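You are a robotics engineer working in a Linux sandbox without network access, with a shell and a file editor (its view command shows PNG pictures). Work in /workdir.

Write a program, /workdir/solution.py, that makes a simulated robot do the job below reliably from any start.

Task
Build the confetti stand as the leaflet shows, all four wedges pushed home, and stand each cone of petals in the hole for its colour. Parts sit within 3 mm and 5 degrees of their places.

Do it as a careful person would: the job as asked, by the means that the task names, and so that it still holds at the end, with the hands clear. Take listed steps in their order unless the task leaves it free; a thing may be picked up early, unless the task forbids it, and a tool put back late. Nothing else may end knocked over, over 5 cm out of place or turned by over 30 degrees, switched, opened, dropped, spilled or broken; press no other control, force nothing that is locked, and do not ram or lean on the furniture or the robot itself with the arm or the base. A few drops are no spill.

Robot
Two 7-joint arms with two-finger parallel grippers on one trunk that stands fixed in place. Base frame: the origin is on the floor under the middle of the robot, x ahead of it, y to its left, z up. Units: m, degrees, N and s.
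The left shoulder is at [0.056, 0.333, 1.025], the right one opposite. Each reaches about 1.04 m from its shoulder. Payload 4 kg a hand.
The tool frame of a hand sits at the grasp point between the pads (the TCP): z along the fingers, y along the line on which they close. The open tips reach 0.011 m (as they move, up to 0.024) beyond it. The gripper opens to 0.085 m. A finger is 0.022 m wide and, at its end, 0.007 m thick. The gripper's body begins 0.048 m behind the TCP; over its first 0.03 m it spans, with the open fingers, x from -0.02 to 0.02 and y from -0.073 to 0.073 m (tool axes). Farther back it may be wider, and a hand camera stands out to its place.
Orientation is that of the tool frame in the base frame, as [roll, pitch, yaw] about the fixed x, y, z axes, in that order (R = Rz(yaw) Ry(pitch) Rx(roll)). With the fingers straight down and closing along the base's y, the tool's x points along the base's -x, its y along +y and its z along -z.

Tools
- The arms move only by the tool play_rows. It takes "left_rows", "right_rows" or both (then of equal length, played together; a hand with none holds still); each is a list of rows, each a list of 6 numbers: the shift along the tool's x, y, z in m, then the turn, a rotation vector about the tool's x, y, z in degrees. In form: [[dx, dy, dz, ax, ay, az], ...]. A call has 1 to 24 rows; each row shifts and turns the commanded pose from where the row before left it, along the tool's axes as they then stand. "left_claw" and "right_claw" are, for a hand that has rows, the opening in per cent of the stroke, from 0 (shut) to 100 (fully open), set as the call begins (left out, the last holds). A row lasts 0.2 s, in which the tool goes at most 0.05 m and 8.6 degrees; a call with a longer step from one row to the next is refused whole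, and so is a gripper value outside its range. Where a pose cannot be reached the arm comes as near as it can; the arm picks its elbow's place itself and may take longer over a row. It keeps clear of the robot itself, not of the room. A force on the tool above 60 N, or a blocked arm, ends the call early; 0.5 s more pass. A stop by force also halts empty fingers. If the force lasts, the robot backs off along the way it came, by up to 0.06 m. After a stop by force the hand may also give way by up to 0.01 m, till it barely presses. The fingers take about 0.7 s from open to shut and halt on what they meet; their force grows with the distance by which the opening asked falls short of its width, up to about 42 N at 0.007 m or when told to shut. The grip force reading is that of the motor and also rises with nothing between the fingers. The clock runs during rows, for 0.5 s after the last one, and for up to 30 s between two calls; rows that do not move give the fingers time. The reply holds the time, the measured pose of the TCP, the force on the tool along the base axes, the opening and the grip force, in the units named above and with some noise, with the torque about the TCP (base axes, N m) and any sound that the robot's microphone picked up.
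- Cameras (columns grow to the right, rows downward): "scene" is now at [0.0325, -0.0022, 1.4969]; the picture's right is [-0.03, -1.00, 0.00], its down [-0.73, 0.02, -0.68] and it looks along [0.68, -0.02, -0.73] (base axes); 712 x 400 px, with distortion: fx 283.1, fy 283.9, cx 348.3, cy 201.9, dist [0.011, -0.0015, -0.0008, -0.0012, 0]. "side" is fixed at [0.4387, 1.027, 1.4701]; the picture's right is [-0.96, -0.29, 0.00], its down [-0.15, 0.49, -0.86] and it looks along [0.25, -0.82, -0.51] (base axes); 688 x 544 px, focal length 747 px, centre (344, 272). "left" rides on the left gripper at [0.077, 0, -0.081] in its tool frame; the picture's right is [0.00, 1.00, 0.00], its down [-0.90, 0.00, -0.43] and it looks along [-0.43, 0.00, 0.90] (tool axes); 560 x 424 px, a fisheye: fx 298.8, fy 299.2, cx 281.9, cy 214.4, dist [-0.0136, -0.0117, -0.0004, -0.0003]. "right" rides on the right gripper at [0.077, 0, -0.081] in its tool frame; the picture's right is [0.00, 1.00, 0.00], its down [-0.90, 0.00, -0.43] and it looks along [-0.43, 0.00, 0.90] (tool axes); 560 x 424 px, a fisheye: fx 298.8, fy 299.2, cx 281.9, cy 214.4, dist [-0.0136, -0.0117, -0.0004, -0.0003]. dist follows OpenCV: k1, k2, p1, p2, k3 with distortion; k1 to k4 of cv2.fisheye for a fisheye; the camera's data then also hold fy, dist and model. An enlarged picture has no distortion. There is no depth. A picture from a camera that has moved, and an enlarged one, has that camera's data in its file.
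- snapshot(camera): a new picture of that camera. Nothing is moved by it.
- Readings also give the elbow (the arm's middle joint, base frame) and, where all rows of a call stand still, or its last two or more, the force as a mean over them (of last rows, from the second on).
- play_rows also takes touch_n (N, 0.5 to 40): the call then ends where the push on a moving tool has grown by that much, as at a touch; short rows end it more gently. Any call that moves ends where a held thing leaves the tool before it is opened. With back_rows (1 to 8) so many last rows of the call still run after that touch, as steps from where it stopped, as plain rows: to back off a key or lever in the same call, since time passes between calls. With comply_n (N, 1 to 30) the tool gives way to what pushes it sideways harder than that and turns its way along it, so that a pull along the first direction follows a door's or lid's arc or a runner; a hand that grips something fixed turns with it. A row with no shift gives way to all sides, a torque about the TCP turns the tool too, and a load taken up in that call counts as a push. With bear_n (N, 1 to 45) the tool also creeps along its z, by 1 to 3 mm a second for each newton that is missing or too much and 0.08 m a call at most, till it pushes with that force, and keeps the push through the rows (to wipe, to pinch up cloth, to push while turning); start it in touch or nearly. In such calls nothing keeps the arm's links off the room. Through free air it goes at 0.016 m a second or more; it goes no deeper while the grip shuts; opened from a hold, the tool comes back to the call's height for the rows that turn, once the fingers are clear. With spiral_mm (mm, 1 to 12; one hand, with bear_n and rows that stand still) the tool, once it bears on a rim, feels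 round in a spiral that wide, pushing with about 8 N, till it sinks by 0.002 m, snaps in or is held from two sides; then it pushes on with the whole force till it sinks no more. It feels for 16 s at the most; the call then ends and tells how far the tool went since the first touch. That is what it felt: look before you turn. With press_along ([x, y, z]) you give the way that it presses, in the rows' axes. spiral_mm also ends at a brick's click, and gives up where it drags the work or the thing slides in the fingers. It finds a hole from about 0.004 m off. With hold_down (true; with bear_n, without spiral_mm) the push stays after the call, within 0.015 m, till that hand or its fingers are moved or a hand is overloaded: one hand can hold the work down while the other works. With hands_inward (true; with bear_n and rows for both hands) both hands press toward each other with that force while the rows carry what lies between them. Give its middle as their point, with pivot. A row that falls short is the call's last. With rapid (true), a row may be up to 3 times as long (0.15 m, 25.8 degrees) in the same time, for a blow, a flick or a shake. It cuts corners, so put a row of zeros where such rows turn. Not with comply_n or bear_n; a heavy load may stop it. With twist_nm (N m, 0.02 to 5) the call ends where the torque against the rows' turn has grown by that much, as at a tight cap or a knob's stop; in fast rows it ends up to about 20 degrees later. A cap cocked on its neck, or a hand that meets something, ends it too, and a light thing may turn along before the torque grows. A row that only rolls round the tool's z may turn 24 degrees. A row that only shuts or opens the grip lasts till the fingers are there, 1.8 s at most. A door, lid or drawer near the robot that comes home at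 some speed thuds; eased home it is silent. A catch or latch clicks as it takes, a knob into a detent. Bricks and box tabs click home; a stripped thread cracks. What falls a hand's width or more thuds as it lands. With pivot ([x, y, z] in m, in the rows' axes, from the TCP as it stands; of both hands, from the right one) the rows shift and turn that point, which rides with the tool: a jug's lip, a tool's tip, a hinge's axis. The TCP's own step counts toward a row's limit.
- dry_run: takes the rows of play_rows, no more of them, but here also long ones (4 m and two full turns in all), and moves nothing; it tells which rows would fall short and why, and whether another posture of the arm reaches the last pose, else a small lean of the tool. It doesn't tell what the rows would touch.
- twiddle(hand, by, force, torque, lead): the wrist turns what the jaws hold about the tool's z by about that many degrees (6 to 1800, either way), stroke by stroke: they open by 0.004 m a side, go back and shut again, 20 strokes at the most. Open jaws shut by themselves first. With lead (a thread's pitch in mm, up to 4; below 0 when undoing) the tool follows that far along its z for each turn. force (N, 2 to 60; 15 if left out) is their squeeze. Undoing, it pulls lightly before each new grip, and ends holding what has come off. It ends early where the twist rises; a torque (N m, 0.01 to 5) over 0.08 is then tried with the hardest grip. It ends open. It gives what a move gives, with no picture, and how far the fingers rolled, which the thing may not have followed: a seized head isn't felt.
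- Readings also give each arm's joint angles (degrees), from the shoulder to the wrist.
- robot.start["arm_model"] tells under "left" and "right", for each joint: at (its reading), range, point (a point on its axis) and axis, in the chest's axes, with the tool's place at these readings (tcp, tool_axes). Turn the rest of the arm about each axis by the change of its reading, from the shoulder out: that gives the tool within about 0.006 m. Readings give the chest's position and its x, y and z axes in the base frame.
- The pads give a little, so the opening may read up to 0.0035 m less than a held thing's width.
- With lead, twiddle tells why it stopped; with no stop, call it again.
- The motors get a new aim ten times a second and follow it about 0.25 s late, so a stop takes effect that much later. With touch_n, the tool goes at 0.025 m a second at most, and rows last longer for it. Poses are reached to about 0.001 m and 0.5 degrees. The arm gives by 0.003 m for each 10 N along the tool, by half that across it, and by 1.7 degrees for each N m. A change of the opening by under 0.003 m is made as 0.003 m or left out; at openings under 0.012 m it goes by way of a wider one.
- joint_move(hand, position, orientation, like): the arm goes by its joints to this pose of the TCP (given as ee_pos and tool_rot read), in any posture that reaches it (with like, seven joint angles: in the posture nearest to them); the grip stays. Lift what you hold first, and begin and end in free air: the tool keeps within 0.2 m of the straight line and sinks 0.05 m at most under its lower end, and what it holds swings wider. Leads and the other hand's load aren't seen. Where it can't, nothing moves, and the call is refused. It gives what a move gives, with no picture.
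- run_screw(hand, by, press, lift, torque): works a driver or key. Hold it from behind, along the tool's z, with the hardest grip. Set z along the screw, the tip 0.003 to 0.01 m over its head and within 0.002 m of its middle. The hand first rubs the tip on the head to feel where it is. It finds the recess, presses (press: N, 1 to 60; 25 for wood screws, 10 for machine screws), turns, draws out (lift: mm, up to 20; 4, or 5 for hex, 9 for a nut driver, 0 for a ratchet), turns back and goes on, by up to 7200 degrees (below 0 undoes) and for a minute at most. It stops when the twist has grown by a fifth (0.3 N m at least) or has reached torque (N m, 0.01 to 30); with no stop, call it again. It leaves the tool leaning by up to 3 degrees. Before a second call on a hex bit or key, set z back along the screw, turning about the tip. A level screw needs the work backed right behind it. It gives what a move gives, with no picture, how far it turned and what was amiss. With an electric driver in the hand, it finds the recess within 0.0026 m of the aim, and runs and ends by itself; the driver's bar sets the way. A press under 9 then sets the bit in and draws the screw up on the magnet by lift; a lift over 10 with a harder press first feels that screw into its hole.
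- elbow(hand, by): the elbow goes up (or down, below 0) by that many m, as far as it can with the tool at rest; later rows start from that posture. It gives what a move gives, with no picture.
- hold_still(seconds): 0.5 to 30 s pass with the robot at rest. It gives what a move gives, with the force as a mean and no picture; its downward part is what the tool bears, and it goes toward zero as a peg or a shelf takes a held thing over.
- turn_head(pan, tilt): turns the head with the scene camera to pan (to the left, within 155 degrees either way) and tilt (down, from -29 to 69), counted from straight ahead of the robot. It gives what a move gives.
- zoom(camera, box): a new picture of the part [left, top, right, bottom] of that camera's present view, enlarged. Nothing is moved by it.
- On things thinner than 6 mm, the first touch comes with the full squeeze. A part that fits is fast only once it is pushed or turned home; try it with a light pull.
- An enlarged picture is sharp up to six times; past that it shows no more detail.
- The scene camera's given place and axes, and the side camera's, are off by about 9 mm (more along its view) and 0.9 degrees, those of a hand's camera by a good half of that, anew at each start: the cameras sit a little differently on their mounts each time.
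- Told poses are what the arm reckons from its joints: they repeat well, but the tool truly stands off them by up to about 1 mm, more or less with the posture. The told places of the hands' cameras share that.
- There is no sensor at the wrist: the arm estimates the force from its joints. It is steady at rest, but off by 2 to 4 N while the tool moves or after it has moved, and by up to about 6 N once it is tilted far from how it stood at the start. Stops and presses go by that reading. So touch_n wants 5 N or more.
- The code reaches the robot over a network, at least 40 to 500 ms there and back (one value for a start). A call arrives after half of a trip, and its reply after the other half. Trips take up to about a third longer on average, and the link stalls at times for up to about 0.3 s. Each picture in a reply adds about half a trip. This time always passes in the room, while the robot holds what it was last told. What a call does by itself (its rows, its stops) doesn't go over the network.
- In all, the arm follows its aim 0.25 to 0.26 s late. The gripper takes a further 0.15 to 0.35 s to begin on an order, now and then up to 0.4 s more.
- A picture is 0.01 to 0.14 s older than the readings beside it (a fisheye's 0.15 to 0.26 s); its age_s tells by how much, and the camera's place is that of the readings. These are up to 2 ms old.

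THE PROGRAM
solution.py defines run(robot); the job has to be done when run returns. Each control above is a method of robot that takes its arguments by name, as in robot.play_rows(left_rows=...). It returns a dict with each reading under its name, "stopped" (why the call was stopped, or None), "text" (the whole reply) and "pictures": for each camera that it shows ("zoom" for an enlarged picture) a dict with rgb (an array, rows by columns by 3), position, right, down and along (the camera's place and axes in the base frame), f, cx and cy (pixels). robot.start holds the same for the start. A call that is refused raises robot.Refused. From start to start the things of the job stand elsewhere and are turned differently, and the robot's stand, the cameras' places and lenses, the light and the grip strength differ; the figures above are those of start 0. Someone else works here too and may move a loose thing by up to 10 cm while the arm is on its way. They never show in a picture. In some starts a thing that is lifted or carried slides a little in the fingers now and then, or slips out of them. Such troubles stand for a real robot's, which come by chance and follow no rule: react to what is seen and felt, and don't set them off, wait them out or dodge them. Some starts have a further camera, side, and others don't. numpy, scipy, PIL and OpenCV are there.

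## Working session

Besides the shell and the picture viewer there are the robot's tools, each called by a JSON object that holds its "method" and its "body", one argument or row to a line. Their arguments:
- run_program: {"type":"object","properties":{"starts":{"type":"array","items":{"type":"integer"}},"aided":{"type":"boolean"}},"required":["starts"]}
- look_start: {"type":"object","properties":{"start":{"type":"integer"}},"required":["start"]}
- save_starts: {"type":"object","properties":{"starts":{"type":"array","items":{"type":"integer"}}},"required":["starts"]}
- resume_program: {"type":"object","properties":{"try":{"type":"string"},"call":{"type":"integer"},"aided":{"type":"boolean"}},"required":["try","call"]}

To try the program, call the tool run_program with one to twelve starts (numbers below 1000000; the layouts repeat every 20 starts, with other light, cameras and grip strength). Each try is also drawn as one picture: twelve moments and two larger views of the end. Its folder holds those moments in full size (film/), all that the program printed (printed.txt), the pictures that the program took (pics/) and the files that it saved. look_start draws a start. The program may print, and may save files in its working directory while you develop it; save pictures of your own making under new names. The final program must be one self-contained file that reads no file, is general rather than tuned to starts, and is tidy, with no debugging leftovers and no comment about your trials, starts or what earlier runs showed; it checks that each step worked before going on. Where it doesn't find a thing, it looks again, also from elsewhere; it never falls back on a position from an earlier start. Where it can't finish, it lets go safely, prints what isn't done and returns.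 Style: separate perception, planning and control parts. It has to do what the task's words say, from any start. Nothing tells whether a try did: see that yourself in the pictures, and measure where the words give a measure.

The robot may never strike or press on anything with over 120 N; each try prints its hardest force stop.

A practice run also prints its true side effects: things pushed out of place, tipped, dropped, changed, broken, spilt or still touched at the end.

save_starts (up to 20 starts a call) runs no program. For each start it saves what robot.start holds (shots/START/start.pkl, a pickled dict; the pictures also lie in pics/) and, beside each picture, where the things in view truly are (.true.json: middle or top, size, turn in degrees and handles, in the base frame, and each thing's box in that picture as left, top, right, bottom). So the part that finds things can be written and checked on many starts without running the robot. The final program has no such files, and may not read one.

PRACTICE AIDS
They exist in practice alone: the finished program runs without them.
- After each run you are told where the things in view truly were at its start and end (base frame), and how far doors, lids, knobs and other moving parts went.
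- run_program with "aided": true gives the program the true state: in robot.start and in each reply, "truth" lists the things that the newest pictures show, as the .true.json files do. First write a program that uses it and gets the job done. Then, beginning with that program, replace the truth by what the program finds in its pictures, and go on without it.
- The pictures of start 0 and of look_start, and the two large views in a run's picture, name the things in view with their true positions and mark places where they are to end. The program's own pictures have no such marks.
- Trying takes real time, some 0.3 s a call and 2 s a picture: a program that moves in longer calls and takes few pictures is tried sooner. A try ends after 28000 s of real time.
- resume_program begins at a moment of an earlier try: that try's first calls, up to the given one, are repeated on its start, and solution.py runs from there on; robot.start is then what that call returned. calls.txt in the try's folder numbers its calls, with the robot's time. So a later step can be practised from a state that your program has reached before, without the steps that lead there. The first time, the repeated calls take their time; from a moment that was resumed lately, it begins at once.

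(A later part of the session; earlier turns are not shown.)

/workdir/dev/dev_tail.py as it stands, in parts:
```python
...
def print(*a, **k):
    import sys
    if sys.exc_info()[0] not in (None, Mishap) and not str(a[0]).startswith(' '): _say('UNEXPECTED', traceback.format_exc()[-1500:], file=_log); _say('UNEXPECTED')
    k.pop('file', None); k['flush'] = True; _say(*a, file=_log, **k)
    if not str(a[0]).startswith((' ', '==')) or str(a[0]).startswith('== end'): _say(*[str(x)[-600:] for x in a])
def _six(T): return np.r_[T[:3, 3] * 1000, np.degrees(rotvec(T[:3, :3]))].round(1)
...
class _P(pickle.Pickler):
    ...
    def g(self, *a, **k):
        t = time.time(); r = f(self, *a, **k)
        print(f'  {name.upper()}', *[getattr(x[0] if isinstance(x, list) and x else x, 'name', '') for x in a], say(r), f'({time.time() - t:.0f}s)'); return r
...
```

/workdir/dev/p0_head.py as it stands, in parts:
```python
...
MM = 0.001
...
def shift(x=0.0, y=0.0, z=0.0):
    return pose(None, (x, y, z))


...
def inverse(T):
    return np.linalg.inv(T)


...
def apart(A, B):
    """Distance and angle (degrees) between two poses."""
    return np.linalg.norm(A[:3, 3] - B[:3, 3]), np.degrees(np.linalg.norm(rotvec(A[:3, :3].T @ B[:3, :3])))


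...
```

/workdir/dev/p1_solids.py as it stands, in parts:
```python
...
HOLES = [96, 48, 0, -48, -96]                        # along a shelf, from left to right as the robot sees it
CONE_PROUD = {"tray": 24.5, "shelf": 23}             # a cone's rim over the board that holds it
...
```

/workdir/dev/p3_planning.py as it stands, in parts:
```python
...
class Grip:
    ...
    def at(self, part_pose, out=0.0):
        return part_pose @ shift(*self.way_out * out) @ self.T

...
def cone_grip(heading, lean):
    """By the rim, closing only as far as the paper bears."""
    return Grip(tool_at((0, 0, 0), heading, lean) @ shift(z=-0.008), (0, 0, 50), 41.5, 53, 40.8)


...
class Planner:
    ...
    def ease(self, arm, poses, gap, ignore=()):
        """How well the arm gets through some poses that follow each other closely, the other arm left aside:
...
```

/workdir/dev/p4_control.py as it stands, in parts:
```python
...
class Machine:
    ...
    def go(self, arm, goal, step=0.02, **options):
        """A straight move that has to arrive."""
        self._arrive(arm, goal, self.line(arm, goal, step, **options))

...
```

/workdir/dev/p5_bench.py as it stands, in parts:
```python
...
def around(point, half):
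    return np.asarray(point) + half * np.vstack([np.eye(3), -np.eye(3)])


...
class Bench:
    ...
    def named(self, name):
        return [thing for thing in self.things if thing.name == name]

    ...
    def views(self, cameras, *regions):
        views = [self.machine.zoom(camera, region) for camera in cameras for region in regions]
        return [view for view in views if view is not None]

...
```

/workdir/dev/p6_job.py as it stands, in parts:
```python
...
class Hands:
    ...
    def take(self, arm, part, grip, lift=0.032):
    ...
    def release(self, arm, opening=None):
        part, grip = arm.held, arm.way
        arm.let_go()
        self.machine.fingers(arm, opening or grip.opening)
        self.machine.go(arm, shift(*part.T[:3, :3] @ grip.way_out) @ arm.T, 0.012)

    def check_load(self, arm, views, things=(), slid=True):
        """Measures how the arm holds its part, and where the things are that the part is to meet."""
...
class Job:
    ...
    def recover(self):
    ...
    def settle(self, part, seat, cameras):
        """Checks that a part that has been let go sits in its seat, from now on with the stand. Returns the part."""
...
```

```bash
cd /workdir/dev; cat p3_planning.py
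```

```text
# ======================================================================================
# Planning
# ======================================================================================

POSTURES = np.radians([[0, 40, 0, 70, 0, bend, 0] for bend in (40, -40)])    # postures that all others keep close to
EASY = np.radians([100, 130, 80, 150, 110, 115, 125])   # past these angles the arm starts to swing its elbow
HOME = {name: pose(pointing(0, 15), (0.54, y, 1.07)) for name, y in (("left", 0.46), ("right", -0.46))}
HAND_CAMERA = pose(np.array([[0, 1, 0], [-0.9027, 0, -0.4303], [-0.4303, 0, 0.9027]]).T, (0.0767, 0, -0.0812))
TABLE_TOP = Thing("table", Shape([box((-400, 400), (-700, 700), (-40, 0))], spacing=500), shift(0.87, 0, TABLE))


class Chain:
    """The joints of one arm."""

    def __init__(self, start, name):
        model = start["arm_model"][name]
        chest = pose(np.array(start["chest axes"]).T, start["chest position"])
        self.zero, self.limits = np.radians(model["at"]), np.radians(model["range"])
        self.points, self.axes = apply(chest, model["point"]), unit(np.array(model["axis"]) @ chest[:3, :3].T)
        self.tool = chest @ pose(Rotation.from_matrix(np.array(model["tool_axes"]).T).as_matrix(), model["tcp"])

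    def forward(self, q):
        """The tool's pose, and a point on each joint's axis with that axis."""
        T, points, axes = np.eye(4), [], []
        for point, axis, angle in zip(self.points, self.axes, q - self.zero):
            points.append(apply(T, point))
            axes.append(T[:3, :3] @ axis)
            turn = rot(axis * angle)
            T = T @ pose(turn, point - turn @ point)
        return T @ self.tool, np.array(points), np.array(axes)

    def solve(self, goal, q, rounds=6, relaxing=0):
        """The joint angles for a pose, by least motion from q and drawn back to it at first; None if out of reach."""
        rest = q
        for i in range(rounds):
            T, points, axes = self.forward(q)
            miss = np.r_[goal[:3, 3] - T[:3, 3], 0.3 * rotvec(goal[:3, :3] @ T[:3, :3].T)]
            if i >= relaxing and np.linalg.norm(miss) < 0.5 * MM:
                inside = np.all(q > self.limits[:, 0] + 0.05) and np.all(q < self.limits[:, 1] - 0.05)
                return q if inside and q[3] > np.radians(14) else None
            slopes = np.vstack([np.cross(axes, T[:3, 3] - points).T, 0.3 * axes.T])
            solver = slopes.T @ np.linalg.inv(slopes @ slopes.T + 1e-4 * np.eye(6))
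            step = solver @ miss + (i < relaxing) * (np.eye(7) - solver @ slopes) @ (rest - q) * 0.3
            q = np.clip(q + step * min(1, 0.4 / np.abs(step).max()), *self.limits.T)
        return None

    def posture(self, goal):
        """The easiest posture for a pose; None if there is none."""
        found = []
        for rest in POSTURES:
            q = self.solve(goal, rest, 26, 12)
            if q is not None and strain([q]) < -0.3:
                return q
            found += [] if q is None else [q]
        return min(found, key=lambda q: strain([q]), default=None)

    def swing(self, start, q, goal, end, step):
        """The rows of a move from start to goal in which all joints turn evenly from the posture q to the posture end."""
        shares = np.linspace(0, 1, 25)
        poses = [self.forward(q + (end - q) * share)[0] for share in shares]
        first, last = start @ inverse(poses[0]), goal @ inverse(poses[-1])
        gone = np.cumsum([0] + [max(np.divide(apart(a, b), (step, 7.5))) for a, b in zip(poses, poses[1:])])
        return [blend(first, last, share) @ self.forward(q + (end - q) * share)[0]
                for share in np.interp(easing(gone[-1]) * gone[-1], gone, shares)]

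    def paths(self, knots, q, step):
        """Yields the rows and postures of ways through the knots: on straight lines, then with even turns of the joints."""
        legs = list(zip(knots, knots[1:]))
        for straight in (True, False)[:1 + any(apart(a, b)[1] > 20 for a, b in legs)]:
            poses, postures = [], [q]
            for a, b in legs:
                end = None if straight or apart(a, b)[1] <= 20 else self.posture(b)
                rows = stride(a, b, step) if end is None else self.swing(a, postures[-1], b, end, step)
                followed = self.follow(postures[-1], rows)
                if followed is None:
                    break
                poses, postures = poses + rows, postures + followed
            else:
                yield poses, postures[1:]

    def follow(self, q, poses):
        """The postures along a path that starts from q; None if the arm can't follow it."""
        postures = []
        for T in poses:
            last, q = q, self.solve(T, q)
            if q is None or np.abs(q - last).max() > 0.6:
                return None
            postures.append(q)
        return postures

    def spheres(self, q):
        """The arm from the shoulder to the gripper's body as spheres."""
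        T, points, _ = self.forward(q)
        knots = [points[1], points[3], points[5], apply(T, (0, 0, -0.11))]
        middles = np.vstack([np.linspace(a, b, n) for a, b, n in zip(knots, knots[1:], (11, 9, 6))])
        return np.c_[middles, np.repeat([0.056, 0.05, 0.046], (11, 9, 6))]


def strain(postures):
    """How far the postures go past the easy angles. A nearly straight wrist must not be rolled far either."""
    sizes = np.abs(postures)
    return max((sizes - EASY).max(), (sizes[:, 4] - 2 * sizes[:, 5] - np.radians(45)).max())


def placed(T, spheres):
    return np.c_[apply(T, spheres[:, :3]), spheres[:, 3]]


def gap_between(spheres, others):
    return (cdist(spheres[:, :3], others[:, :3]) - others[:, 3] - spheres[:, 3:]).min()


def easing(length):
    """The share that is done after each row of a move that starts and ends gently; at full speed it takes length rows."""
    for count in itertools.count(1):
        speeds = np.minimum(1, np.minimum(np.arange(1, count + 1), np.arange(count, 0, -1)) * 0.4)
        if speeds.sum() >= length:
            return np.cumsum(speeds) / speeds.sum()


def stride(start, end, step=0.045, turn=8.0):
    """The rows of a straight move."""
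    return [blend(start, end, share) for share in easing(max(np.divide(apart(start, end), (step, turn))))]


def looking(target, heading, down, distance, roll=0.0):
    """The tool pose from which its camera sees the target just over the fingers."""
    sight = rot_x(12) @ (0, 0, 1)
    tool = pose(pointing(heading, 90 - down + 25.5 - 12))
    ray = (tool @ HAND_CAMERA)[:3, :3] @ sight
    tool[:3, :3] = rot(ray * np.radians(roll)) @ tool[:3, :3]
    tool[:3, 3] = np.asarray(target) - distance * ray - tool[:3, :3] @ HAND_CAMERA[:3, 3]
    return tool


class Grip:
    """A way to hold a part: the tool's pose and the way out from it in the part's frame, and the openings (mm)."""

    def __init__(self, T, way_out, width, opening, squeeze=0):
        self.T, self.way_out = T, np.array(way_out) * MM
        self.width, self.opening, self.squeeze = width * MM, opening * MM, squeeze * MM

    def _like(self, T, way_out):
        return Grip(T, way_out / MM, self.width / MM, self.opening / MM, self.squeeze / MM)

    def leaving(self, way_out):
        return self._like(self.T, np.array(way_out) * MM)

    def turned(self, turn):
        return self._like(turn @ self.T, turn[:3, :3] @ self.way_out)

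    def mirrored(self):
        """The grip as the other hand would take it."""
        mirror = np.diag([1.0, -1.0, 1.0, 1.0])
        return self._like(mirror @ self.T @ mirror, self.way_out * (1, -1, 1))

    def at(self, part_pose, out=0.0):
        return part_pose @ shift(*self.way_out * out) @ self.T

    def approach(self, part_pose):
        return [self.at(part_pose, out) for out in (1, 0.7, 0.4, 0.2, 0)]


def tool_at(position, heading, lean, roll=0.0):
    return pose(pointing(heading, lean, roll), np.array(position) * MM)


def tip_grip(tip, width, opening, way_out=(0, 0, 35)):
    """The grip with the middle between the fingers' ends at that pose."""
    return Grip(tip @ shift(z=-fingertip(width * MM)), way_out, width, opening)


def edge_grips(spots, width, across, normal, thickness, leans=(0,)):
    """Grips for a plate that lies flat: by two opposite edges, from either face, the tips just short of the other."""
    grips = []
    for lean, spot, face, roll in itertools.product(leans, spots, (1, -1), (1, -1)):
        y, z = roll * np.array(across), face * np.array(normal)
        depth = thickness / 2 - 1 - 11 * np.sin(np.radians(abs(lean)))
        tip = pose(np.c_[np.cross(y, z), y, z] @ rot_y(lean), (spot + z * depth) * MM)
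        grips.append(tip_grip(tip, width, width + 10, -45 * z))
    return grips


def side_grip(lean):
    return Grip(tool_at((5, 0, 113), 0, lean), (-35, 0, 45), 9, 32)


def board_grip(y, z, heading=90):
    """By the faces of the rail or the sign, from above."""
    return Grip(tool_at((0, y, z), heading, 25), (0, 0, 55), 5, 24)


def shelf_grip(y, heading=90):
    """By the long edges, from above."""
    return Grip(tool_at((0, y, 7), heading, 10), (0, 0, 50), 56, 69)


def wedge_grip(heading, lean, y=-5.9, width=12, opening=23):
    """By the head's back and front, with one fingertip just over the shank."""
    return tip_grip(tool_at((0, y, 8.7 + 4 * np.tan(np.radians(lean))), heading, lean), width, opening)


def wedge_grips_from_above(up):
    """By two free faces of the head, for a wedge that lies with that axis up."""
    level = WEDGE.resting(up)
    head = apply(level, np.array([0, -5.9, 7.3]) * MM) / MM
    for heading, lean in itertools.product((0, 90, 180, 270), (0, 15)):
        tip = inverse(level) @ tool_at((*head[:2], 3 + 11 * np.sin(np.radians(lean))), heading, lean)
        if abs(tip[1, 1]) < 0.5:
            yield tip_grip(tip, np.abs(tip[:3, 1]) @ (15.4, 0, 14.6), 26, 35 * np.array(up))


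def wedge_grips_to_tip(up):
    """The axis that is up once a wedge has been tipped from that one toward upright, and grips that can do it."""
    if up[0]:
        after, tip, width = UPRIGHT, tool_at((2.3 * up[0], -5.9, 10.4), 90 + 90 * up[0], 45), 12
    elif up[1]:
        after, tip, width = UPRIGHT, tool_at((0, -2.5, 7), -90, 45), 15.4
    else:
        after, tip, width = (0, 1, 0), tool_at((0, -4.8, 5.3), -90, 135), 15.4
    return after, [tip_grip(tip @ pose(rot_z(roll)), width, width + 9, 35 * np.array(up)) for roll in (0, 180)]


def cone_grip(heading, lean):
    """By the rim, closing only as far as the paper bears."""
    return Grip(tool_at((0, 0, 0), heading, lean) @ shift(z=-0.008), (0, 0, 50), 41.5, 53, 40.8)


class Handling:
    """How a kind of plate is fitted.

    It goes in with the given hand and grip, or their mirror image; the spare grips only pick it up to hand it over.
    Its seat takes it for the depth at the joints. It is lined up to the tolerance, and the hand stops short of the
    seat by so much (all mm, in its frame).
    """

    def __init__(self, hand, grip, spares, depth, joints, tolerance, short=-1):
        self.uses = [(hand, grip), ("left" if hand == "right" else "right", grip.mirrored())]
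        self.spares, self.depth, self.joints, self.tolerance = spares, depth * MM, np.array(joints) * MM, tolerance
        self.short = short * MM


def board_spares(height):
    return [board_grip(y, z, heading) for y, z, heading in itertools.product((-85, 85), [height], (90, -90))] \
        + edge_grips([(0, end * y, height / 2) for y in (85, 45, 112, 138) for end in (-1, 1)],
                     height, (0, 0, 1), (1, 0, 0), 5)


SIDE_SPARES = [*edge_grips([(-81, 0, 18)], 36, (0, 0, 1), (0, 1, 0), 9, (0, -15, 15)),
               *edge_grips([(78.1, 0, 152)], 24, (1, 0, 0), (0, 1, 0), 9, (0, -15, 15, -30, 30)),
               *(Grip(tool_at((78, 0, 175), heading, lean), (0, 0, 50), 9, 28)
                 for lean in (0, 30) for heading in (0, 180))]

HANDLING = {
    "side": Handling("right", side_grip(50), SIDE_SPARES, TENON_DEPTH, [(0, 0, -5)], (1.5, 1.5, 2.5)),
    "rail": Handling("right", board_grip(-10, 40), board_spares(30), 26, [(0, -SPAN, 0), (0, SPAN, 0)], (1.3, 1.2, 2.5)),
    "shelf": Handling("left", Grip(tool_at((-21, 24, -4.5), 0, 90, -90), (-50, 0, 0), 9, 22),
                      [shelf_grip(y, heading) for y in (-80, 80) for heading in (90, -90)]
                      + edge_grips([(0, y, -4.5) for y in (-72, 72)], 56, (1, 0, 0), (0, 0, 1), 9),
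                      TAB_HEIGHT, [(0, -SPAN, -9), (0, SPAN, -9)], (1.5, 0.5, 2)),
    "sign": Handling("left", Grip(tool_at((0, 10, 26), 0, 82, -90) @ shift(z=-0.010), (-50, 0, 0), 52, 63),
                     board_spares(52), 25.6, [(0, -SPAN, 0), (0, SPAN, 0)], (1.3, 1.2, 2.5), short=3),
}

PULLING_GAP = 0.02

# Where the middle of a part may be when it changes hands, and how it may be turned there, the least turned first.
MEETING_SPOTS = [(0.67, 0, 0.967), (0.58, 0, 1.0)]
MEETING_TURNS = sorted((rot_z(yaw) @ rot_y(pitch) @ rot_x(roll) for yaw in range(-135, 181, 45)
                        for pitch in (0, -45, 45) for roll in (0, -45, 45, -90, 90)), key=lambda turn: -np.trace(turn))


class Planner:
    """Finds poses and routes that keep an arm and its load clear of the things and of the other arm."""
    MARGIN, ARMS_APART = 0.02, 0.015

    def __init__(self, arms, things):
        self.arms, self.things = arms, things
        self.random = np.random.default_rng(0)

    def other(self, arm):
        return next(other for other in self.arms if other is not arm)

    def room(self, arm, poses, postures, gap, load=None, ignore=(), alone=False):
        """The clearance at each pose. The load is a shape with its pose in the tool frame."""
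        hand = hand_spheres(gap)
        if load is not None:
            skin = apply(load[1], load[0].skin())
            hand = np.vstack([hand, np.c_[skin, np.zeros(len(skin))]])
        spheres = np.vstack([np.vstack([placed(T, hand), arm.chain.spheres(q)]) for T, q in zip(poses, postures)])
        obstacles = [thing for thing in [TABLE_TOP, *self.things] if thing is not arm.held and thing not in ignore]
        room = np.min([distances(spheres[:, :3], thing) for thing in obstacles], 0) - spheres[:, 3]
        if not alone:
            body = self.other(arm).spheres()
            near = np.flatnonzero(np.all((spheres[:, :3] > body[:, :3].min(0) - 0.16)
                                         & (spheres[:, :3] < body[:, :3].max(0) + 0.16), 1))
            between = (cdist(spheres[near, :3], body[:, :3]) - body[:, 3]).min(1) - spheres[near, 3]
            room[near] = np.minimum(room[near], between - self.ARMS_APART)
        return room.reshape(len(poses), -1).min(1)

    def ease(self, arm, poses, gap, ignore=()):
        """How well the arm gets through some poses that follow each other closely, the other arm left aside:
        the least clearance, up to 4 mm, less something for a strained posture. Over 0 will do."""
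        first = arm.chain.posture(poses[0])
        postures = None if first is None else arm.chain.follow(first, poses)
        if postures is None:
            return -1.0
        room = self.room(arm, poses, postures, gap, None, ignore, alone=True).min()
        return min(room, 4 * MM) - 5 * MM * max(0, strain(postures) + 0.3)

    def fit(self, arm, grip, part, part_pose, opening=None):
        """The ease with which the arm gets at the part, were it at that pose."""
        if grip.at(part_pose)[2, 2] > 0.35:
            return -1.0
        return self.ease(arm, grip.approach(part_pose), opening or grip.opening, ignore=[part])

    def pick(self, parts, uses, seat):
        """The first of the uses (arm, grip) that can take one of the parts as it is, with that part and its pose.

        Earlier parts are preferred, and poses that have to turn less on the way to the seat.
        """
        for arm, grip in uses:
            options = [(min(ease, 3 * MM) - 0.3 * MM * k - 5e-6 * apart(part.T @ turn, seat)[1], part, part.T @ turn)
                       for k, part in enumerate(parts) for turn in SYMMETRIES[part.name]
                       if (ease := self.fit(arm, grip, part, part.T @ turn)) > 0]
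            if options:
                return arm, grip, *max(options, key=lambda option: option[0])[1:]
        return None

    def pick_to_pass(self, parts, uses, spares):
        """Like pick, for a grip from which the part can be handed over to one of the uses."""
        for least in (1.5 * MM, 0):
            for (taker, _), part in itertools.product(uses, parts):
                arm = self.other(taker)
                for grip in spares:
                    if self.fit(arm, grip, part, part.T) > least and any(self.meetings(arm, grip, part, uses)):
                        return arm, grip, part, part.T
        return None

    def clearing(self, part, spares):
        """A way to pull a plate that lies hemmed in to where a hand can grip it, with two fingertips on its face.

        Returns the arm and the tool's poses at the start and at the end of the pull, or None.
        """
        others = [thing for thing in self.things if thing is not part and not thing.lost]
        normal = part.T[:3, :3] @ part.up

        def room(T):
            return min(distances(apply(T, part.shape.skin()), thing).min() for thing in others)

        lengthwise = part.T[:3, np.argmax(np.ptp(part.shape.corners, axis=0))]
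        heading = np.degrees(np.arctan2(lengthwise[1], lengthwise[0]))
        face = part.middle + normal * np.ptp(part.shape.corners @ part.up) / 2
        presses = [pose(pointing(heading + turn, 0), face + aside * lengthwise) @ pose(rot_y(lean))
                   @ shift(z=-fingertip(PULLING_GAP) - 0.011 * np.sin(np.radians(abs(lean))))
                   for aside in (0, -0.05, 0.05) for lean in (0, -20, 20) for turn in (90, -90, 0, 180)]
        tightest = min(room(part.T), 0) - MM
        for length, turn in itertools.product((0.025, 0.05, 0.075, 0.1, 0.13), range(0, 360, 6)):
            move = length * rot_z(heading + turn)[:, 0]
            end = shift(*move) @ part.laid
            if (turn % 30 and 12 < turn % 180 < 168) or np.any(np.abs(part.middle + move - (0.76, 0, 0))[:2] > (0.2, 0.52)) \
                    or any(room(T) < tightest for T in [end, *(shift(*move * k / 4) @ part.T for k in (1, 2, 3))]):
                continue
            if any(self.fit(arm, grip, part, end) > 2.5 * MM for arm in self.arms[::-1] for grip in spares):
                sunk = move + (end - part.T)[2] @ (*part.shape.middle, 1) * np.array([0, 0, 1])
                for arm, start in itertools.product(self.arms[::-1], presses):
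                    way = [shift(z=0.04) @ start, *(shift(*sunk * share) @ start for share in (0, 0.3, 0.6, 1))]
                    if self.ease(arm, [shift(z=0.002) @ T for T in way], PULLING_GAP, [part]) > MM:
                        return arm, start, shift(*move) @ start
        return None

    def meetings(self, giver, giving, part, uses):
        """Yields ways to pass a part to the other hand: its grip, the turn of the part's frame, and that frame's pose."""
        taker = self.other(giver)

        def body(arm, grip, T):
            tool = grip.at(T)
            outward = tool[1, 2] * np.sign(HOME[arm.name][1, 3])
            if tool[0, 2] < -0.35 or outward > 0.5 or self.fit(arm, grip, part, T) <= 0:
                return None
            q, hand = arm.chain.posture(tool), hand_spheres(grip.opening)
            return q if q is None else np.vstack([placed(tool, hand), placed(grip.at(T, 1), hand), arm.chain.spheres(q)])

        for rotation, spot in itertools.product(MEETING_TURNS, MEETING_SPOTS):
            T = pose(rotation, spot - rotation @ part.shape.middle)
            for taking in (grip for arm, grip in uses if arm is taker):
                receiving = body(taker, taking, T)
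                for turn in SYMMETRIES[part.name] if receiving is not None else ():
                    passing = body(giver, giving.turned(inverse(turn)), T)
                    if passing is not None and gap_between(passing, receiving) > self.ARMS_APART + 2 * MM:
                        yield taking, turn, T

    def route(self, arm, goal, step, gap):
        """The rows of a clear way from where the arm is to the goal; None if there is none."""
        load = None if arm.held is None else (arm.held.shape, arm.grip)
        end = arm.chain.posture(goal)
        if end is None or self.room(arm, [goal], [end], gap, load)[0] < 0:
            return None
        unavoidable, found = max(strain([arm.q, end]), -0.4), []
        for vias in self._detours(arm, goal):
            for poses, postures in arm.chain.paths([arm.T, *vias, goal], arm.q, step):
                if self._spills(arm, poses):
                    continue
                room = self.room(arm, [arm.T, *poses], [arm.q, *postures], gap, load)
                gone = np.cumsum([apart(a, b)[0] for a, b in zip([arm.T, *poses], poses)])
                wanted = np.minimum(room[0] + 0.1 * gone, max(room[-1], 2 * MM) + 0.1 * (gone[-1] - gone)) - 2 * MM
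                if np.all(room[1:] >= np.minimum(wanted, self.MARGIN)):
                    excess = max(0, strain(postures) - unavoidable) \
                        + max(0, strain(postures[-1:]) - max(strain([end]), -0.4))
                    found.append((excess + 0.01 * len(poses), poses))
                    if excess < 0.2:
                        return poses
            if len(found) > 5:
                break
        return min(found, key=lambda entry: entry[0])[1] if found else None

    @staticmethod
    def _spills(arm, poses):
        """Whether a cone would lean further on the way than at its ends."""
        if arm.held is None or arm.held.name != "cone":
            return False
        upright = [(T @ arm.grip)[2, 2] for T in [arm.T, *poses]]
        return min(upright) < min(upright[0], upright[-1]) - 0.03

    def _detours(self, arm, goal):
        start = arm.T
        yield []
        for height in max(start[2, 3], goal[2, 3]) + np.array([0.0, 0.04, 0.09, 0.15]):
            for back, nearer in ((0, 0), (0.06, 0), (0, 0.09)):
                ends = [T @ shift(z=-back) for T in (start, goal)]
                over = [shift(-nearer * (T[0, 3] > 0.7), 0, max(0, height - T[2, 3])) @ T for T in ends]
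                knots = [start, ends[0], *over, ends[1], goal]
                yield [b for a, b in zip(knots, knots[1:-1]) if apart(a, b)[0] > 2 * MM and apart(b, goal)[0] > 2 * MM]
        for attempt in range(80):
            ends = [pose(None, self.random.uniform((-0.1, -0.04, 0), (0, 0.04, 0.15))) @ T for T in (start, goal)]
            middle = blend(blend(start, goal, self.random.uniform(0.3, 0.7)), HOME[arm.name], self.random.uniform())
            yield [ends[0], middle, ends[1]] if attempt % 2 else ends

    def viewpoint(self, arm, target, choices, eyes=()):
        """The first of the choices (heading, angle down, distance) from which the arm has a free sight of the target
        and leaves that of the other eyes free."""
        for choice in choices:
            T = looking(target, *choice)
            postures = arm.chain.follow(arm.q, stride(arm.T, T, 0.06, 10))
            if postures is None or strain(postures) > 0 or self.room(arm, [T], postures[-1:], arm.gap)[0] < self.MARGIN:
                continue
            q = postures[-1]
            body = np.vstack([placed(T, hand_spheres(arm.gap)), arm.chain.spheres(q)])
            worker = self.other(arm)
            if gap_between(body, worker.spheres()) < 0.06 \
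                    or (worker.held and (distances(body[:, :3], worker.held) - body[:, 3]).min() < 0.05):
                continue
            sights = [((T @ HAND_CAMERA)[:3, 3], worker.spheres()), *((eye, body) for eye in eyes)]
            if all(sight_lengths(eye, unit(target - eye)[None], spheres + (0, 0, 0, 0.008))[0]
                   > np.linalg.norm(target - eye) for eye, spheres in sights):
                return T
        return None
```

```bash
cd /workdir/dev; cat p4_control.py; cat p0_head.py
```

```text
# ======================================================================================
# Control
# ======================================================================================

STROKE = 0.085
LIGHTEST_GRIP = 0.45                                 # N
LOAD_LEFT = "the held thing left"


class Mishap(Exception):
    """A step did not go as planned."""


class Arm:
    """One arm's latest readings, and what it holds."""

    def __init__(self, name, start):
        self.name, self.chain = name, Chain(start, name)
        self.offset = np.eye(4)                      # from the told pose to the one that the pictures show
        self.held, self.way, self.grip = None, None, None   # a thing, the Grip that took it, its pose in the tool frame
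        self.read(start)
        self.aim = self.told

    def read(self, reply):
        reading = {key[len(self.name) + 1:]: value for key, value in reply.items() if key.startswith(self.name)}
        self.told = pose(Rotation.from_euler("xyz", reading["tool_rot"], degrees=True).as_matrix(), reading["ee_pos"])
        self.q = np.radians(reading["joint angles"])
        self.gap, self.effort = reading["finger_gap"], reading["gripper_force"]
        self.set_offset(self.offset)

    def set_offset(self, offset):
        self.offset, self.T = offset, offset @ self.told
        if self.held is not None:
            self.held.T = self.T @ self.grip

    def hold(self, thing, way):
        self.held, self.way, self.grip = thing, way, inverse(self.T) @ thing.T

    def let_go(self):
        self.held, self.way, self.grip = None, None, None

    def miss_load(self):
        """Gives up what the hand held for lost, somewhere between here and where it came from."""
        thing, self.aim = self.held, self.told
        thing.lost_at, thing.T = thing.middle, thing.origin
        self.let_go()
        raise Mishap(f"the {thing.name} slipped out of the fingers")

    def spheres(self):
        return np.vstack([placed(self.T, hand_spheres(self.gap)), self.chain.spheres(self.q)])


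class Machine:
    """Moves the arms and takes pictures."""

    def __init__(self, robot, things):
        self.robot = robot
        self.left, self.right = self.arms = [Arm(name, robot.start) for name in ("left", "right")]
        self.planner = Planner(self.arms, things)
        self.lenses = {name: robot.start["pictures"][name] for name in ("scene", "left", "right")}
        self.mounts = {name: np.eye(4) for name in self.lenses}

    def _read(self, reply):
        for arm in self.arms:
            arm.read(reply)
        for arm in self.arms:
            told = f"({arm.name} hand): {LOAD_LEFT}" in (reply["stopped"] or "")
            if arm.held is not None and (told or arm.gap < 0.0015):
                arm.miss_load()
        return reply["stopped"]

    def play(self, arm, poses, rest=0, opening=None, **options):
        """Plays one row for each pose, then some that stand still. Returns why it was stopped, or None."""
        aims = [arm.aim] + [inverse(arm.offset) @ T for T in poses]
        aims += aims[-1:] * rest
        steps = [inverse(a) @ b for a, b in zip(aims, aims[1:])]
        rows = [[*step[:3, 3].tolist(), *np.degrees(rotvec(step[:3, :3])).tolist()] for step in steps]
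        if opening is not None:
            options[arm.name + "_claw"] = float(np.clip(100 * opening / STROKE, 0, 100))
        stopped = None
        for part in np.array_split(rows, -(-len(rows) // 24)):
            stopped = stopped or self._read(self.robot.play_rows(**{arm.name + "_rows": part.tolist()}, **options))
        if stopped and LOAD_LEFT in stopped and poses:      # an empty hand: what it touched has fallen away
            arm.aim = arm.told
            passed = np.argmin([apart(arm.T, T)[0] + 0.005 * apart(arm.T, T)[1] for T in poses])
            return self.play(arm, stride(arm.T, poses[passed], 0.02) + list(poses[passed + 1:]), rest, opening, **options)
        distance, angle = apart(aims[-1], arm.told)
        arm.aim = arm.told if stopped or distance > 0.9 * MM or angle > 0.45 else aims[-1]
        return stopped

    def line(self, arm, goal, step=0.02, **options):
        """A straight move that may be stopped."""
        return self.play(arm, stride(arm.offset @ arm.aim, goal, step, min(7.0, 300 * step)), **options)

    def go(self, arm, goal, step=0.02, **options):
        """A straight move that has to arrive."""
        self._arrive(arm, goal, self.line(arm, goal, step, **options))

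    def feel(self, arm, goal, step, force=10):
        """A straight move that ends early where the tool is stopped twice in the same place. Returns whether it was."""
        for _ in range(4):
            before = arm.T
            if not self.line(arm, goal, step, rest=1, touch_n=force):
                return False
            if apart(before, arm.T)[0] < 1.5 * MM:
                break
        return True

    def _arrive(self, arm, goal, stopped):
        def short(distance, angle):
            return apart(arm.T, goal)[0] > distance or apart(arm.T, goal)[1] > angle

        if not stopped and short(3 * MM, 1.5) and not short(0.04, 20):
            stopped = self.line(arm, goal, 0.01, rest=2)
        if stopped or short(5 * MM, 2.5):
            raise Mishap(f"the {arm.name} arm did not get there: {stopped or 'it fell short'}")

    def reach(self, arm, goal, rest=0, opening=None):
        """Goes to the goal through free air. Returns False, without moving, if there is no way."""
        poses = self.planner.route(arm, goal, 0.044 if arm.held is None else 0.032, opening or arm.gap)
        if poses is not None:
            far = apart(arm.T, goal)[0] > 0.15
            self._arrive(arm, goal, self.play(arm, poses, rest, opening))
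            if far:
                arm.set_offset(np.eye(4))
        return poses is not None

    def travel(self, arm, goal, rest=0, opening=None):
        """Goes to the goal through free air, with the other arm sent home if it is in the way."""
        if self.reach(arm, goal, rest, opening):
            return
        other = self.planner.other(arm)
        if other.held is not None or self.at_home(other) or not self.reach(other, HOME[other.name]) \
                or not self.reach(arm, goal, rest, opening):
            raise Mishap(f"no free way for the {arm.name} arm")

    def at_home(self, arm):
        distance, angle = apart(arm.T, HOME[arm.name])
        return distance < 0.01 and angle < 5

    def withdraw(self, arm):
        """Takes an empty hand back along its fingers, out of whatever it was doing."""
        if not self.at_home(arm):
            if arm.gap < 0.004:
                self.fingers(arm, 0.014)
            if self.planner.room(arm, [arm.T], [arm.q], arm.gap)[0] < 0.03:
                self.line(arm, arm.T @ shift(z=-0.06), 0.015)

    def stand_by(self, arm):
        """Takes a hand with its load toward its home without turning it, as far as there is a way."""
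        for share in (0.8, 0.5):
            if self.reach(arm, pose(arm.T[:3, :3], blend(arm.T, HOME[arm.name], share)[:3, 3])):
                return

    def home(self, arm):
        """Parks the arm, and brings its joints back to their usual posture if they have drifted."""
        goal = HOME[arm.name]
        if not self.at_home(arm):
            self.travel(arm, goal)
        usual = arm.chain.posture(goal)
        if np.abs(arm.q - usual).max() > np.radians(25):
            try:
                self._read(self.robot.joint_move(
                    hand=arm.name, position=goal[:3, 3].tolist(), like=np.degrees(usual).tolist(),
                    orientation=Rotation.from_matrix(goal[:3, :3]).as_euler("xyz", degrees=True).tolist()))
                arm.aim = arm.told
            except self.robot.Refused:
                pass

    def unwind(self, arm):
        """Lifts the hand and rolls its last joint to the middle of its range."""
        self.go(arm, shift(z=max(0, HOME[arm.name][2, 3] - arm.T[2, 3])) @ arm.T, 0.04)
        axis = arm.chain.forward(arm.q)[2][6]
        roll = -np.degrees(arm.q[6]) * np.sign(axis @ arm.T[:3, 2])
        start = arm.offset @ arm.aim
        self.play(arm, [start @ pose(rot_z(angle)) for angle in np.linspace(0, roll, 11)[1:]])

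    def fingers(self, arm, opening):
        return self.play(arm, [], rest=1, opening=opening)

    def squeezes(self, arm):
        """Whether the fingers press on something, by the mean of a few readings."""
        efforts = []
        for _ in range(3):
            self.play(arm, [], rest=1)
            efforts.append(arm.effort)
        return np.mean(efforts) > LIGHTEST_GRIP

    def pinch(self, arm, opening):
        """Closes on paper: to that opening, then afresh and ever a little further till the fingers just press."""
        for further in (0, 0.15, 0.3, 0.45, 0.7, 1.0):
            self.fingers(arm, opening - further * MM)
            if self.squeezes(arm):
                return
            self.fingers(arm, opening + 0.004)

    def face(self, pan, tilt):
        self._read(self.robot.turn_head(pan=pan, tilt=tilt))
        self.lenses["scene"] = self.robot.snapshot(camera="scene")["pictures"]["scene"]

    def eye(self, camera):
        """The pose of a camera."""
        if camera == "scene":
            return camera_pose(self.lenses["scene"]) @ self.mounts[camera]
        return getattr(self, camera).told @ HAND_CAMERA @ self.mounts[camera]

    def zoom(self, camera, points, margin=0.01):
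        """An enlarged view of the points, or None if the camera doesn't have them in sight."""
        lens = self.lenses[camera]
        size = np.array(lens["rgb"].shape[1::-1])
        local = apply(inverse(self.eye(camera)), np.reshape(points, (-1, 3)))
        off_axis = np.arctan2(np.linalg.norm(local[:, :2], axis=1), local[:, 2])
        spread = off_axis if lens.get("model") == "fisheye" else np.tan(np.minimum(off_axis, 1.3))
        pixels = lens["f"] * spread[:, None] * unit(local[:, :2]) + (lens["cx"], lens["cy"])
        slack = lens["f"] * margin / np.linalg.norm(local, axis=1).mean()
        low, high = np.maximum(pixels.min(0) - slack, 0), np.minimum(pixels.max(0) + slack, size)
        if np.any(high - low < 4):
            return None
        half = np.minimum(np.maximum((high - low) / 2, size / 14), size / 2)
        middle = np.clip((low + high) / 2, half, size - half)
        reply = self.robot.zoom(camera=camera, box=np.r_[np.ceil(middle - half), np.floor(middle + half)].tolist())
        offset = np.eye(4) if camera == "scene" else getattr(self, camera).offset
        return View(camera, reply["pictures"]["zoom"], offset, self.mounts[camera],
                    np.vstack([arm.spheres() for arm in self.arms]))
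"""Builds the confetti stand from its leaflet and fills it with the cones of petals.

The file has five parts: geometry, models of the things, perception, planning and control,
followed by the steps of the job. Lengths are in metres unless a name or a comment says mm.
"""
import itertools

import cv2
import numpy as np
from scipy.spatial import ConvexHull
from scipy.spatial.distance import cdist
from scipy.spatial.transform import Rotation

MM = 0.001


# ======================================================================================
# Geometry
# ======================================================================================

def pose(rotation=None, position=(0, 0, 0)):
    T = np.eye(4)
    if rotation is not None:
        T[:3, :3] = rotation
    T[:3, 3] = position
    return T


def shift(x=0.0, y=0.0, z=0.0):
    return pose(None, (x, y, z))


def rot(vector):
    return cv2.Rodrigues(np.asarray(vector, float))[0]


def rotvec(rotation):
    return Rotation.from_matrix(rotation).as_rotvec()


def rot_x(degrees):
    return rot([np.radians(degrees), 0, 0])


def rot_y(degrees):
    return rot([0, np.radians(degrees), 0])


def rot_z(degrees):
    return rot([0, 0, np.radians(degrees)])


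def inverse(T):
    return np.linalg.inv(T)


def apply(T, points):
    return np.asarray(points, float) @ T[:3, :3].T + T[:3, 3]


def nudge(six):
    """The pose made of a shift and a rotation vector."""
    return pose(rot(six[3:]), six[:3])


def flat(x, y, z, yaw):
    return pose(rot_z(yaw), (x, y, z))


def yaw_of(T):
    return np.degrees(np.arctan2(T[1, 0], T[0, 0]))


def wrap(degrees):
    return (degrees + 180) % 360 - 180


def unit(v):
    return v / np.maximum(np.linalg.norm(v, axis=-1, keepdims=True), 1e-12)


def apart(A, B):
    """Distance and angle (degrees) between two poses."""
    return np.linalg.norm(A[:3, 3] - B[:3, 3]), np.degrees(np.linalg.norm(rotvec(A[:3, :3].T @ B[:3, :3])))


def blend(A, B, share):
    turn = rotvec(A[:3, :3].T @ B[:3, :3])
    return pose(A[:3, :3] @ rot(turn * share), A[:3, 3] + (B[:3, 3] - A[:3, 3]) * share)


def tipping(up):
    """The least turn that brings that axis of a body upright."""
    axis = np.cross(up, (0, 0, 1))
    return rot(unit(axis if np.linalg.norm(axis) > 1e-6 else np.array([0, 1.0, 0])) * np.arccos(np.clip(up[2], -1, 1)))


def pointing(yaw, lean, roll=0.0):
    """Tool orientation: fingers down, leaning toward the heading yaw, camera on the upper side."""
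    return rot_z(yaw) @ rot_y(-lean) @ np.diag([1.0, -1.0, -1.0]) @ rot_z(roll)
```

```bash
cd /workdir/dev; grep -n -i "cone" p1_solids.py p2_perception.py p2b_finding.py | head -50; cat build.sh; cat x_drop.py; cat x_d1.py; ls ../runs/026_start33/*.pkl | grep -v "/[mvf]0"
```

```text
p1_solids.py:220:CONE_PROUD = {"tray": 24.5, "shelf": 23}             # a cone's rim over the board that holds it
p1_solids.py:250:CONE = Shape([Hull([(*point, 0) for point in circle(0, 0, 20.8)] + [(*point, -110) for point in circle(0, 0, 1.5)])],
p1_solids.py:274:    "tray": (TRAY, 0, 0, [("cone", CONE, shift(x * MM, y * MM, (92 + CONE_PROUD["tray"]) * MM))
p1_solids.py:292:    "cone": [(1, 0, 0.175)],
p1_solids.py:303:    "cone": [pose(rot_z(angle)) for angle in range(0, 360, 15)],
p2b_finding.py:131:        if thing.name in ("wedge", "cone", "leaflet"):
p2b_finding.py:193:def read_cones(view, cones):
p2b_finding.py:194:    """Notes the colour of each cone, if the view tells them apart."""
p2b_finding.py:195:    for cone, name in zip(cones, sort_colours([mean_colour(view, cone.T, 0.012, []) for cone in cones]) or ()):
p2b_finding.py:196:        cone.paint = name
#!/bin/bash
# build.sh final | build.sh [RESUME] [STOP] [experiment file]
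cd /workdir/dev
if [ "$1" = final ]; then cat $(ls p[0-9]*_*.py | LC_ALL=C sort) > ../solution.py; exit; fi
{ cat $(ls p[0-9]*_*.py | LC_ALL=C sort); echo; echo "RESUME, STOP, VERBOSE, DUMP, EXPERIMENT = '$1', '$2', 1, ${DUMP:-0}, None"; cat dev_tail.py; [ -n "$3" ] && cat $3; } > ../solution.py
python3 -m pyflakes ../solution.py 2>/dev/null | head; python3 -c "import ast;ast.parse(open('../solution.py').read())"
import random, zlib
_rnd = None
def _inject(job, plan):
    """plan: {title prefix: number of drops}"""
    global _rnd
    r = job.machine.robot; real = r._r
    _rnd = random.Random(zlib.crc32(repr(np.round(real.start['left_ee_pos'], 3)).encode()) + SEED)
    state = dict(calls=0, part=None)
    class R:
        start, Refused = real.start, real.Refused
        def __getattr__(s, n): return getattr(real, n)
        def play_rows(s, **k):
            arm = job.machine.left if 'left_rows' in k else job.machine.right
            key = next((p for p in plan if plan[p] > 0 and getattr(r, 'title', '').startswith(p)), None)
            rows = k[arm.name + '_rows']
            if arm.held is None: 
                if job.hands.holder() is None: state['calls'] = 0
                return real.play_rows(**k)
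            state['calls'] += 1
            cone = arm.held.name == 'cone'
            if key is None or state['calls'] != (1 if cone else 2) or len(rows) < 3: return real.play_rows(**k)
            plan[key] -= 1
            n = min(len(rows) - 2, _rnd.randint(4, 11) if cone else _rnd.choice(ROWS))
            print(f'  INJECT {arm.held.name} after row {n}')
            if n: real.play_rows(**{arm.name + '_rows': rows[:n]}); r.n += 1
            real.play_rows(**{arm.name + '_rows': rows[n:n + 2], arm.name + '_claw': min(100., arm.gap / STROKE * 100 + 22)}); r.n += 1
            real.play_rows(**{arm.name + '_rows': [[0, 0, -.012, 0, 0, 0]] * 2}); r.n += 1
            out = real.play_rows(**{arm.name + '_rows': [[0] * 6], arm.name + '_claw': 47. if cone else 0.})
            out['stopped'] = f'stopped in row 1 ({arm.name} hand): the held thing left the tool'
            return out
    r._r = R()
def EXPERIMENT(job):
    _inject(job, dict(PLAN)); job.run()
SEED, ROWS = 0, (0, 1, 2, 3, 4, 5)
PLAN = {'the left side': 1, 'the right side': 1, 'the front rail': 1, 'the upper shelf': 1, 'the lower shelf': 1, 'the upper right w': 1, 'the lower left w': 1, 'the sign': 1, 'cone 2 from the right on the upper': 1}
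../runs/026_start33/ck0000.pkl
../runs/026_start33/ck0040.pkl
../runs/026_start33/ck0064.pkl
../runs/026_start33/ck0089.pkl
../runs/026_start33/ck0120.pkl
../runs/026_start33/ck0166.pkl
../runs/026_start33/ck0212.pkl
../runs/026_start33/ck0246.pkl
../runs/026_start33/ck0279.pkl
../runs/026_start33/ck0315.pkl
../runs/026_start33/ck0353.pkl
../runs/026_start33/ck0398.pkl
../runs/026_start33/ck0420.pkl
../runs/026_start33/ck0439.pkl
../runs/026_start33/ck0463.pkl
../runs/026_start33/ck0483.pkl
../runs/026_start33/ck0502.pkl
../runs/026_start33/ck0521.pkl
../runs/026_start33/end0639.pkl
../runs/026_start33/moves.pkl
../runs/026_start33/rc0540.pkl
../runs/026_start33/rc0558.pkl
../runs/026_start33/rc0574.pkl
../runs/026_start33/rc0590.pkl
../runs/026_start33/rc0606.pkl
../runs/026_start33/rc0622.pkl
```

```bash
cd /workdir/dev; cat > x_seat.py <<'E'
def EXPERIMENT(job):
    machine, arm, hands, bench = job.machine, job.machine.left, job.hands, job.bench
    rnd = np.random.default_rng(1)
    for t in bench.named('cone'): t.lost_at = None
    shelf = job.done['shelf', 'lower']
    y = HOLES[::-1][1]
    seat = lambda: shelf.T @ shift(0, y * MM, CONE_PROUD["shelf"] * MM)
    part = min(bench.named('cone'), key=lambda c: apart(c.T, seat())[0])
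    grip = cone_grip(-40, 50)
    best = max(((job.planner.ease(arm, [g.at(seat(), out) for out in (2.2, 1.4, 0.7, 0.3, 0)], 0.047, [part]), k, g) for k, g in enumerate(cone_grip(h, l) for l in (40, 30, 50) for h in (-40, -30, -50))), key=lambda e: (round(e[0], 4), -e[1]))
    grip = best[2]; print('grip', best[:2])
    for trial, (h, e) in enumerate([(h, e) for e in (0, 1.5, 0, 1.5, 2.5, 1.5) for h in (0.5, 2.5, 6, 11)]):
        a = rnd.uniform(0, 6.28); off = np.array([np.cos(a), np.sin(a), 0]) * e * MM
        try:
            hands.take(arm, part, grip, 0.016)
            region = np.vstack([part.corners, around(seat()[:3, 3], 0.04)])
            machine.go(arm, shift(z=0.016) @ seat() @ inverse(arm.grip), 0.008, rest=2)
            hands.check_load(arm, bench.views(["scene", "left"], region), [shelf])
            machine.go(arm, shift(*off) @ shift(z=0.014) @ seat() @ inverse(arm.grip), 0.008)
            machine.go(arm, shift(*off) @ shift(z=h * MM) @ seat() @ inverse(arm.grip), 0.008)
            before = _six(inverse(seat()) @ part.T)
            hands.release(arm, 0.047)
            try: job.settle(part, seat(), ["scene", "left"])
            except Mishap: part.lost_at = None
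            after = _six(inverse(seat()) @ part.T)
            print(f'trial h={h} e={e} before {before[:5]} after {after[:5]} tilt {np.hypot(after[3], after[4]):.1f}')
        except Mishap as m:
            print('trial', m); job.recover()
E
DUMP=0 ./build.sh 026_start33/rc0540.pkl "" x_seat.py; tail -5 ../runs/026_start33/calls.txt; sed -n 536,543p ../runs/026_start33/calls.txt | cut -c1-150
```

```text
635 1154.5 s zoom
636 1156.7 s play_rows
637 1156.9 s zoom
638 1157.1 s zoom
639 1161.4 s play_rows
536 988.5 s play_rows
537 989.7 s play_rows
538 991.6 s play_rows
539 991.8 s zoom
540 992.1 s zoom
541 996.0 s play_rows
542 999.7 s play_rows
543 1014.3 s joint_move
```

{"method": "resume_program", "body": {
  "try": "026_start33",
  "call": 540
}}

```text
start 33: the program ran to its end; ended at 1800 s after 502 calls; force stops 0; side effects: none; picture: runs/027_start33/film.png
truly, at the start (base frame, m): stand base middle [0.796, -0.002, 0.751], turned -86.0 degrees; stand side middle [0.729, -0.223, 0.845], turned -92.0 degrees; stand side middle [0.726, -0.283, 0.845], turned -92.0 degrees; front rail middle [0.717, -0.388, 0.761], turned 10.0 degrees; sign board middle [0.726, -0.437, 0.772], turned 10.0 degrees; cone shelf middle [0.536, 0.016, 0.758], turned -93.0 degrees; locking wedge middle [0.527, -0.237, 0.747], turned 66.0 degrees; locking wedge middle [0.511, -0.335, 0.747], turned -82.0 degrees; cone shelf middle [0.622, 0.011, 0.758], turned -93.0 degrees; locking wedge middle [0.573, -0.243, 0.747], turned 104.0 degrees; locking wedge middle [0.6, -0.311, 0.747], turned -84.0 degrees; confetti cone middle [0.66, 0.424, 0.802], turned -75.0 degrees; confetti cone middle [0.748, 0.373, 0.802], turned -25.0 degrees; confetti cone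 middle [0.59, 0.406, 0.802], turned 25.0 degrees; confetti cone middle [0.696, 0.285, 0.802], turned 75.0 degrees; confetti cone middle [0.817, 0.391, 0.802], turned 125.0 degrees
truly, at the end (base frame, m): stand base middle [0.796, -0.002, 0.751], turned -86.0 degrees; stand side middle [0.785, 0.132, 0.847], turned -86.0 degrees; stand side middle [0.804, -0.137, 0.847], turned -86.0 degrees; front rail middle [0.717, -0.008, 0.787], turned 94.0 degrees; sign board middle [0.872, 0.004, 0.947], turned 94.0 degrees; cone shelf middle [0.826, 0.0, 0.892], turned -86.0 degrees; locking wedge middle [0.751, 0.133, 0.864], turned 94.0 degrees; locking wedge middle [0.771, -0.142, 0.864], turned -86.0 degrees; cone shelf middle [0.761, -0.005, 0.852], turned -86.0 degrees; locking wedge middle [0.816, 0.137, 0.904], turned 93.0 degrees; locking wedge middle [0.836, -0.138, 0.904], turned -83.0 degrees; confetti cone middle [0.823, 0.048, 0.864], turned -78.0 degrees; confetti cone middle [0.748, 0.373, 0.802], turned -24.0 degrees; confetti cone middle [0.833, -0.096, 0.864], turned 27.0 degrees; confetti cone middle [0.765, -0.053, 0.824], turned 87.0 degrees; confetti cone middle [0.817, 0.391, 0.802], turned 125.0 degrees
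grip (np.float64(0.0008719744713034934), 5)
trial h=0.5 e=0 before [-0.6  0.   0.3  0.1 -0.3] after [-0.5 -0.1  0.2  0.7 -0.5] tilt 0.9
trial the fingers met something on the way to the cone
trial the fingers met something on the way to the cone
trial the fingers met something on the way to the cone
trial h=0.5 e=1.5 before [-0.7  1.3 -0.1  0.   0. ] after [-0.4  0.8  0.3 -1.6 -0.4] tilt 1.6
trial h=2.5 e=1.5 before [-1.3  1.8  2.7 -0.1 -0.2] after [-0.7  0.6  0.3 -1.2 -1.1] tilt 1.6
trial the fingers met something on the way to the cone
trial the fingers met something on the way to the cone
trial the fingers met something on the way to the cone
trial the fingers met something on the way to the cone
trial the fingers met something on the way to the cone
trial the fingers met something on the way to the cone
trial the fingers met something on the way to the cone
trial the fingers met something on the way to the cone
trial the fingers met something on the way to the cone
trial the fingers met something on the way to the cone
trial h=0.5 e=2.5 before [1.2 1.  0.9 0.1 0.2] after [ 1.1  0.8 -0.3 -1.7  3.6] tilt 4.0
trial h=2.5 e=2.5 before [-2.5  1.4  2.4  0.   0. ] after [-0.8  0.8 -0.2 -1.6 -1.5] tilt 2.2
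trial the fingers met something on the way to the cone
trial the fingers met something on the way to the cone
trial the fingers met something on the way to the cone
trial the fingers met something on the way to the cone
trial the fingers met something on the way to the cone
trial the fingers met something on the way to the cone
== end t=1798 calls=1042 real=1703 left: 4
```

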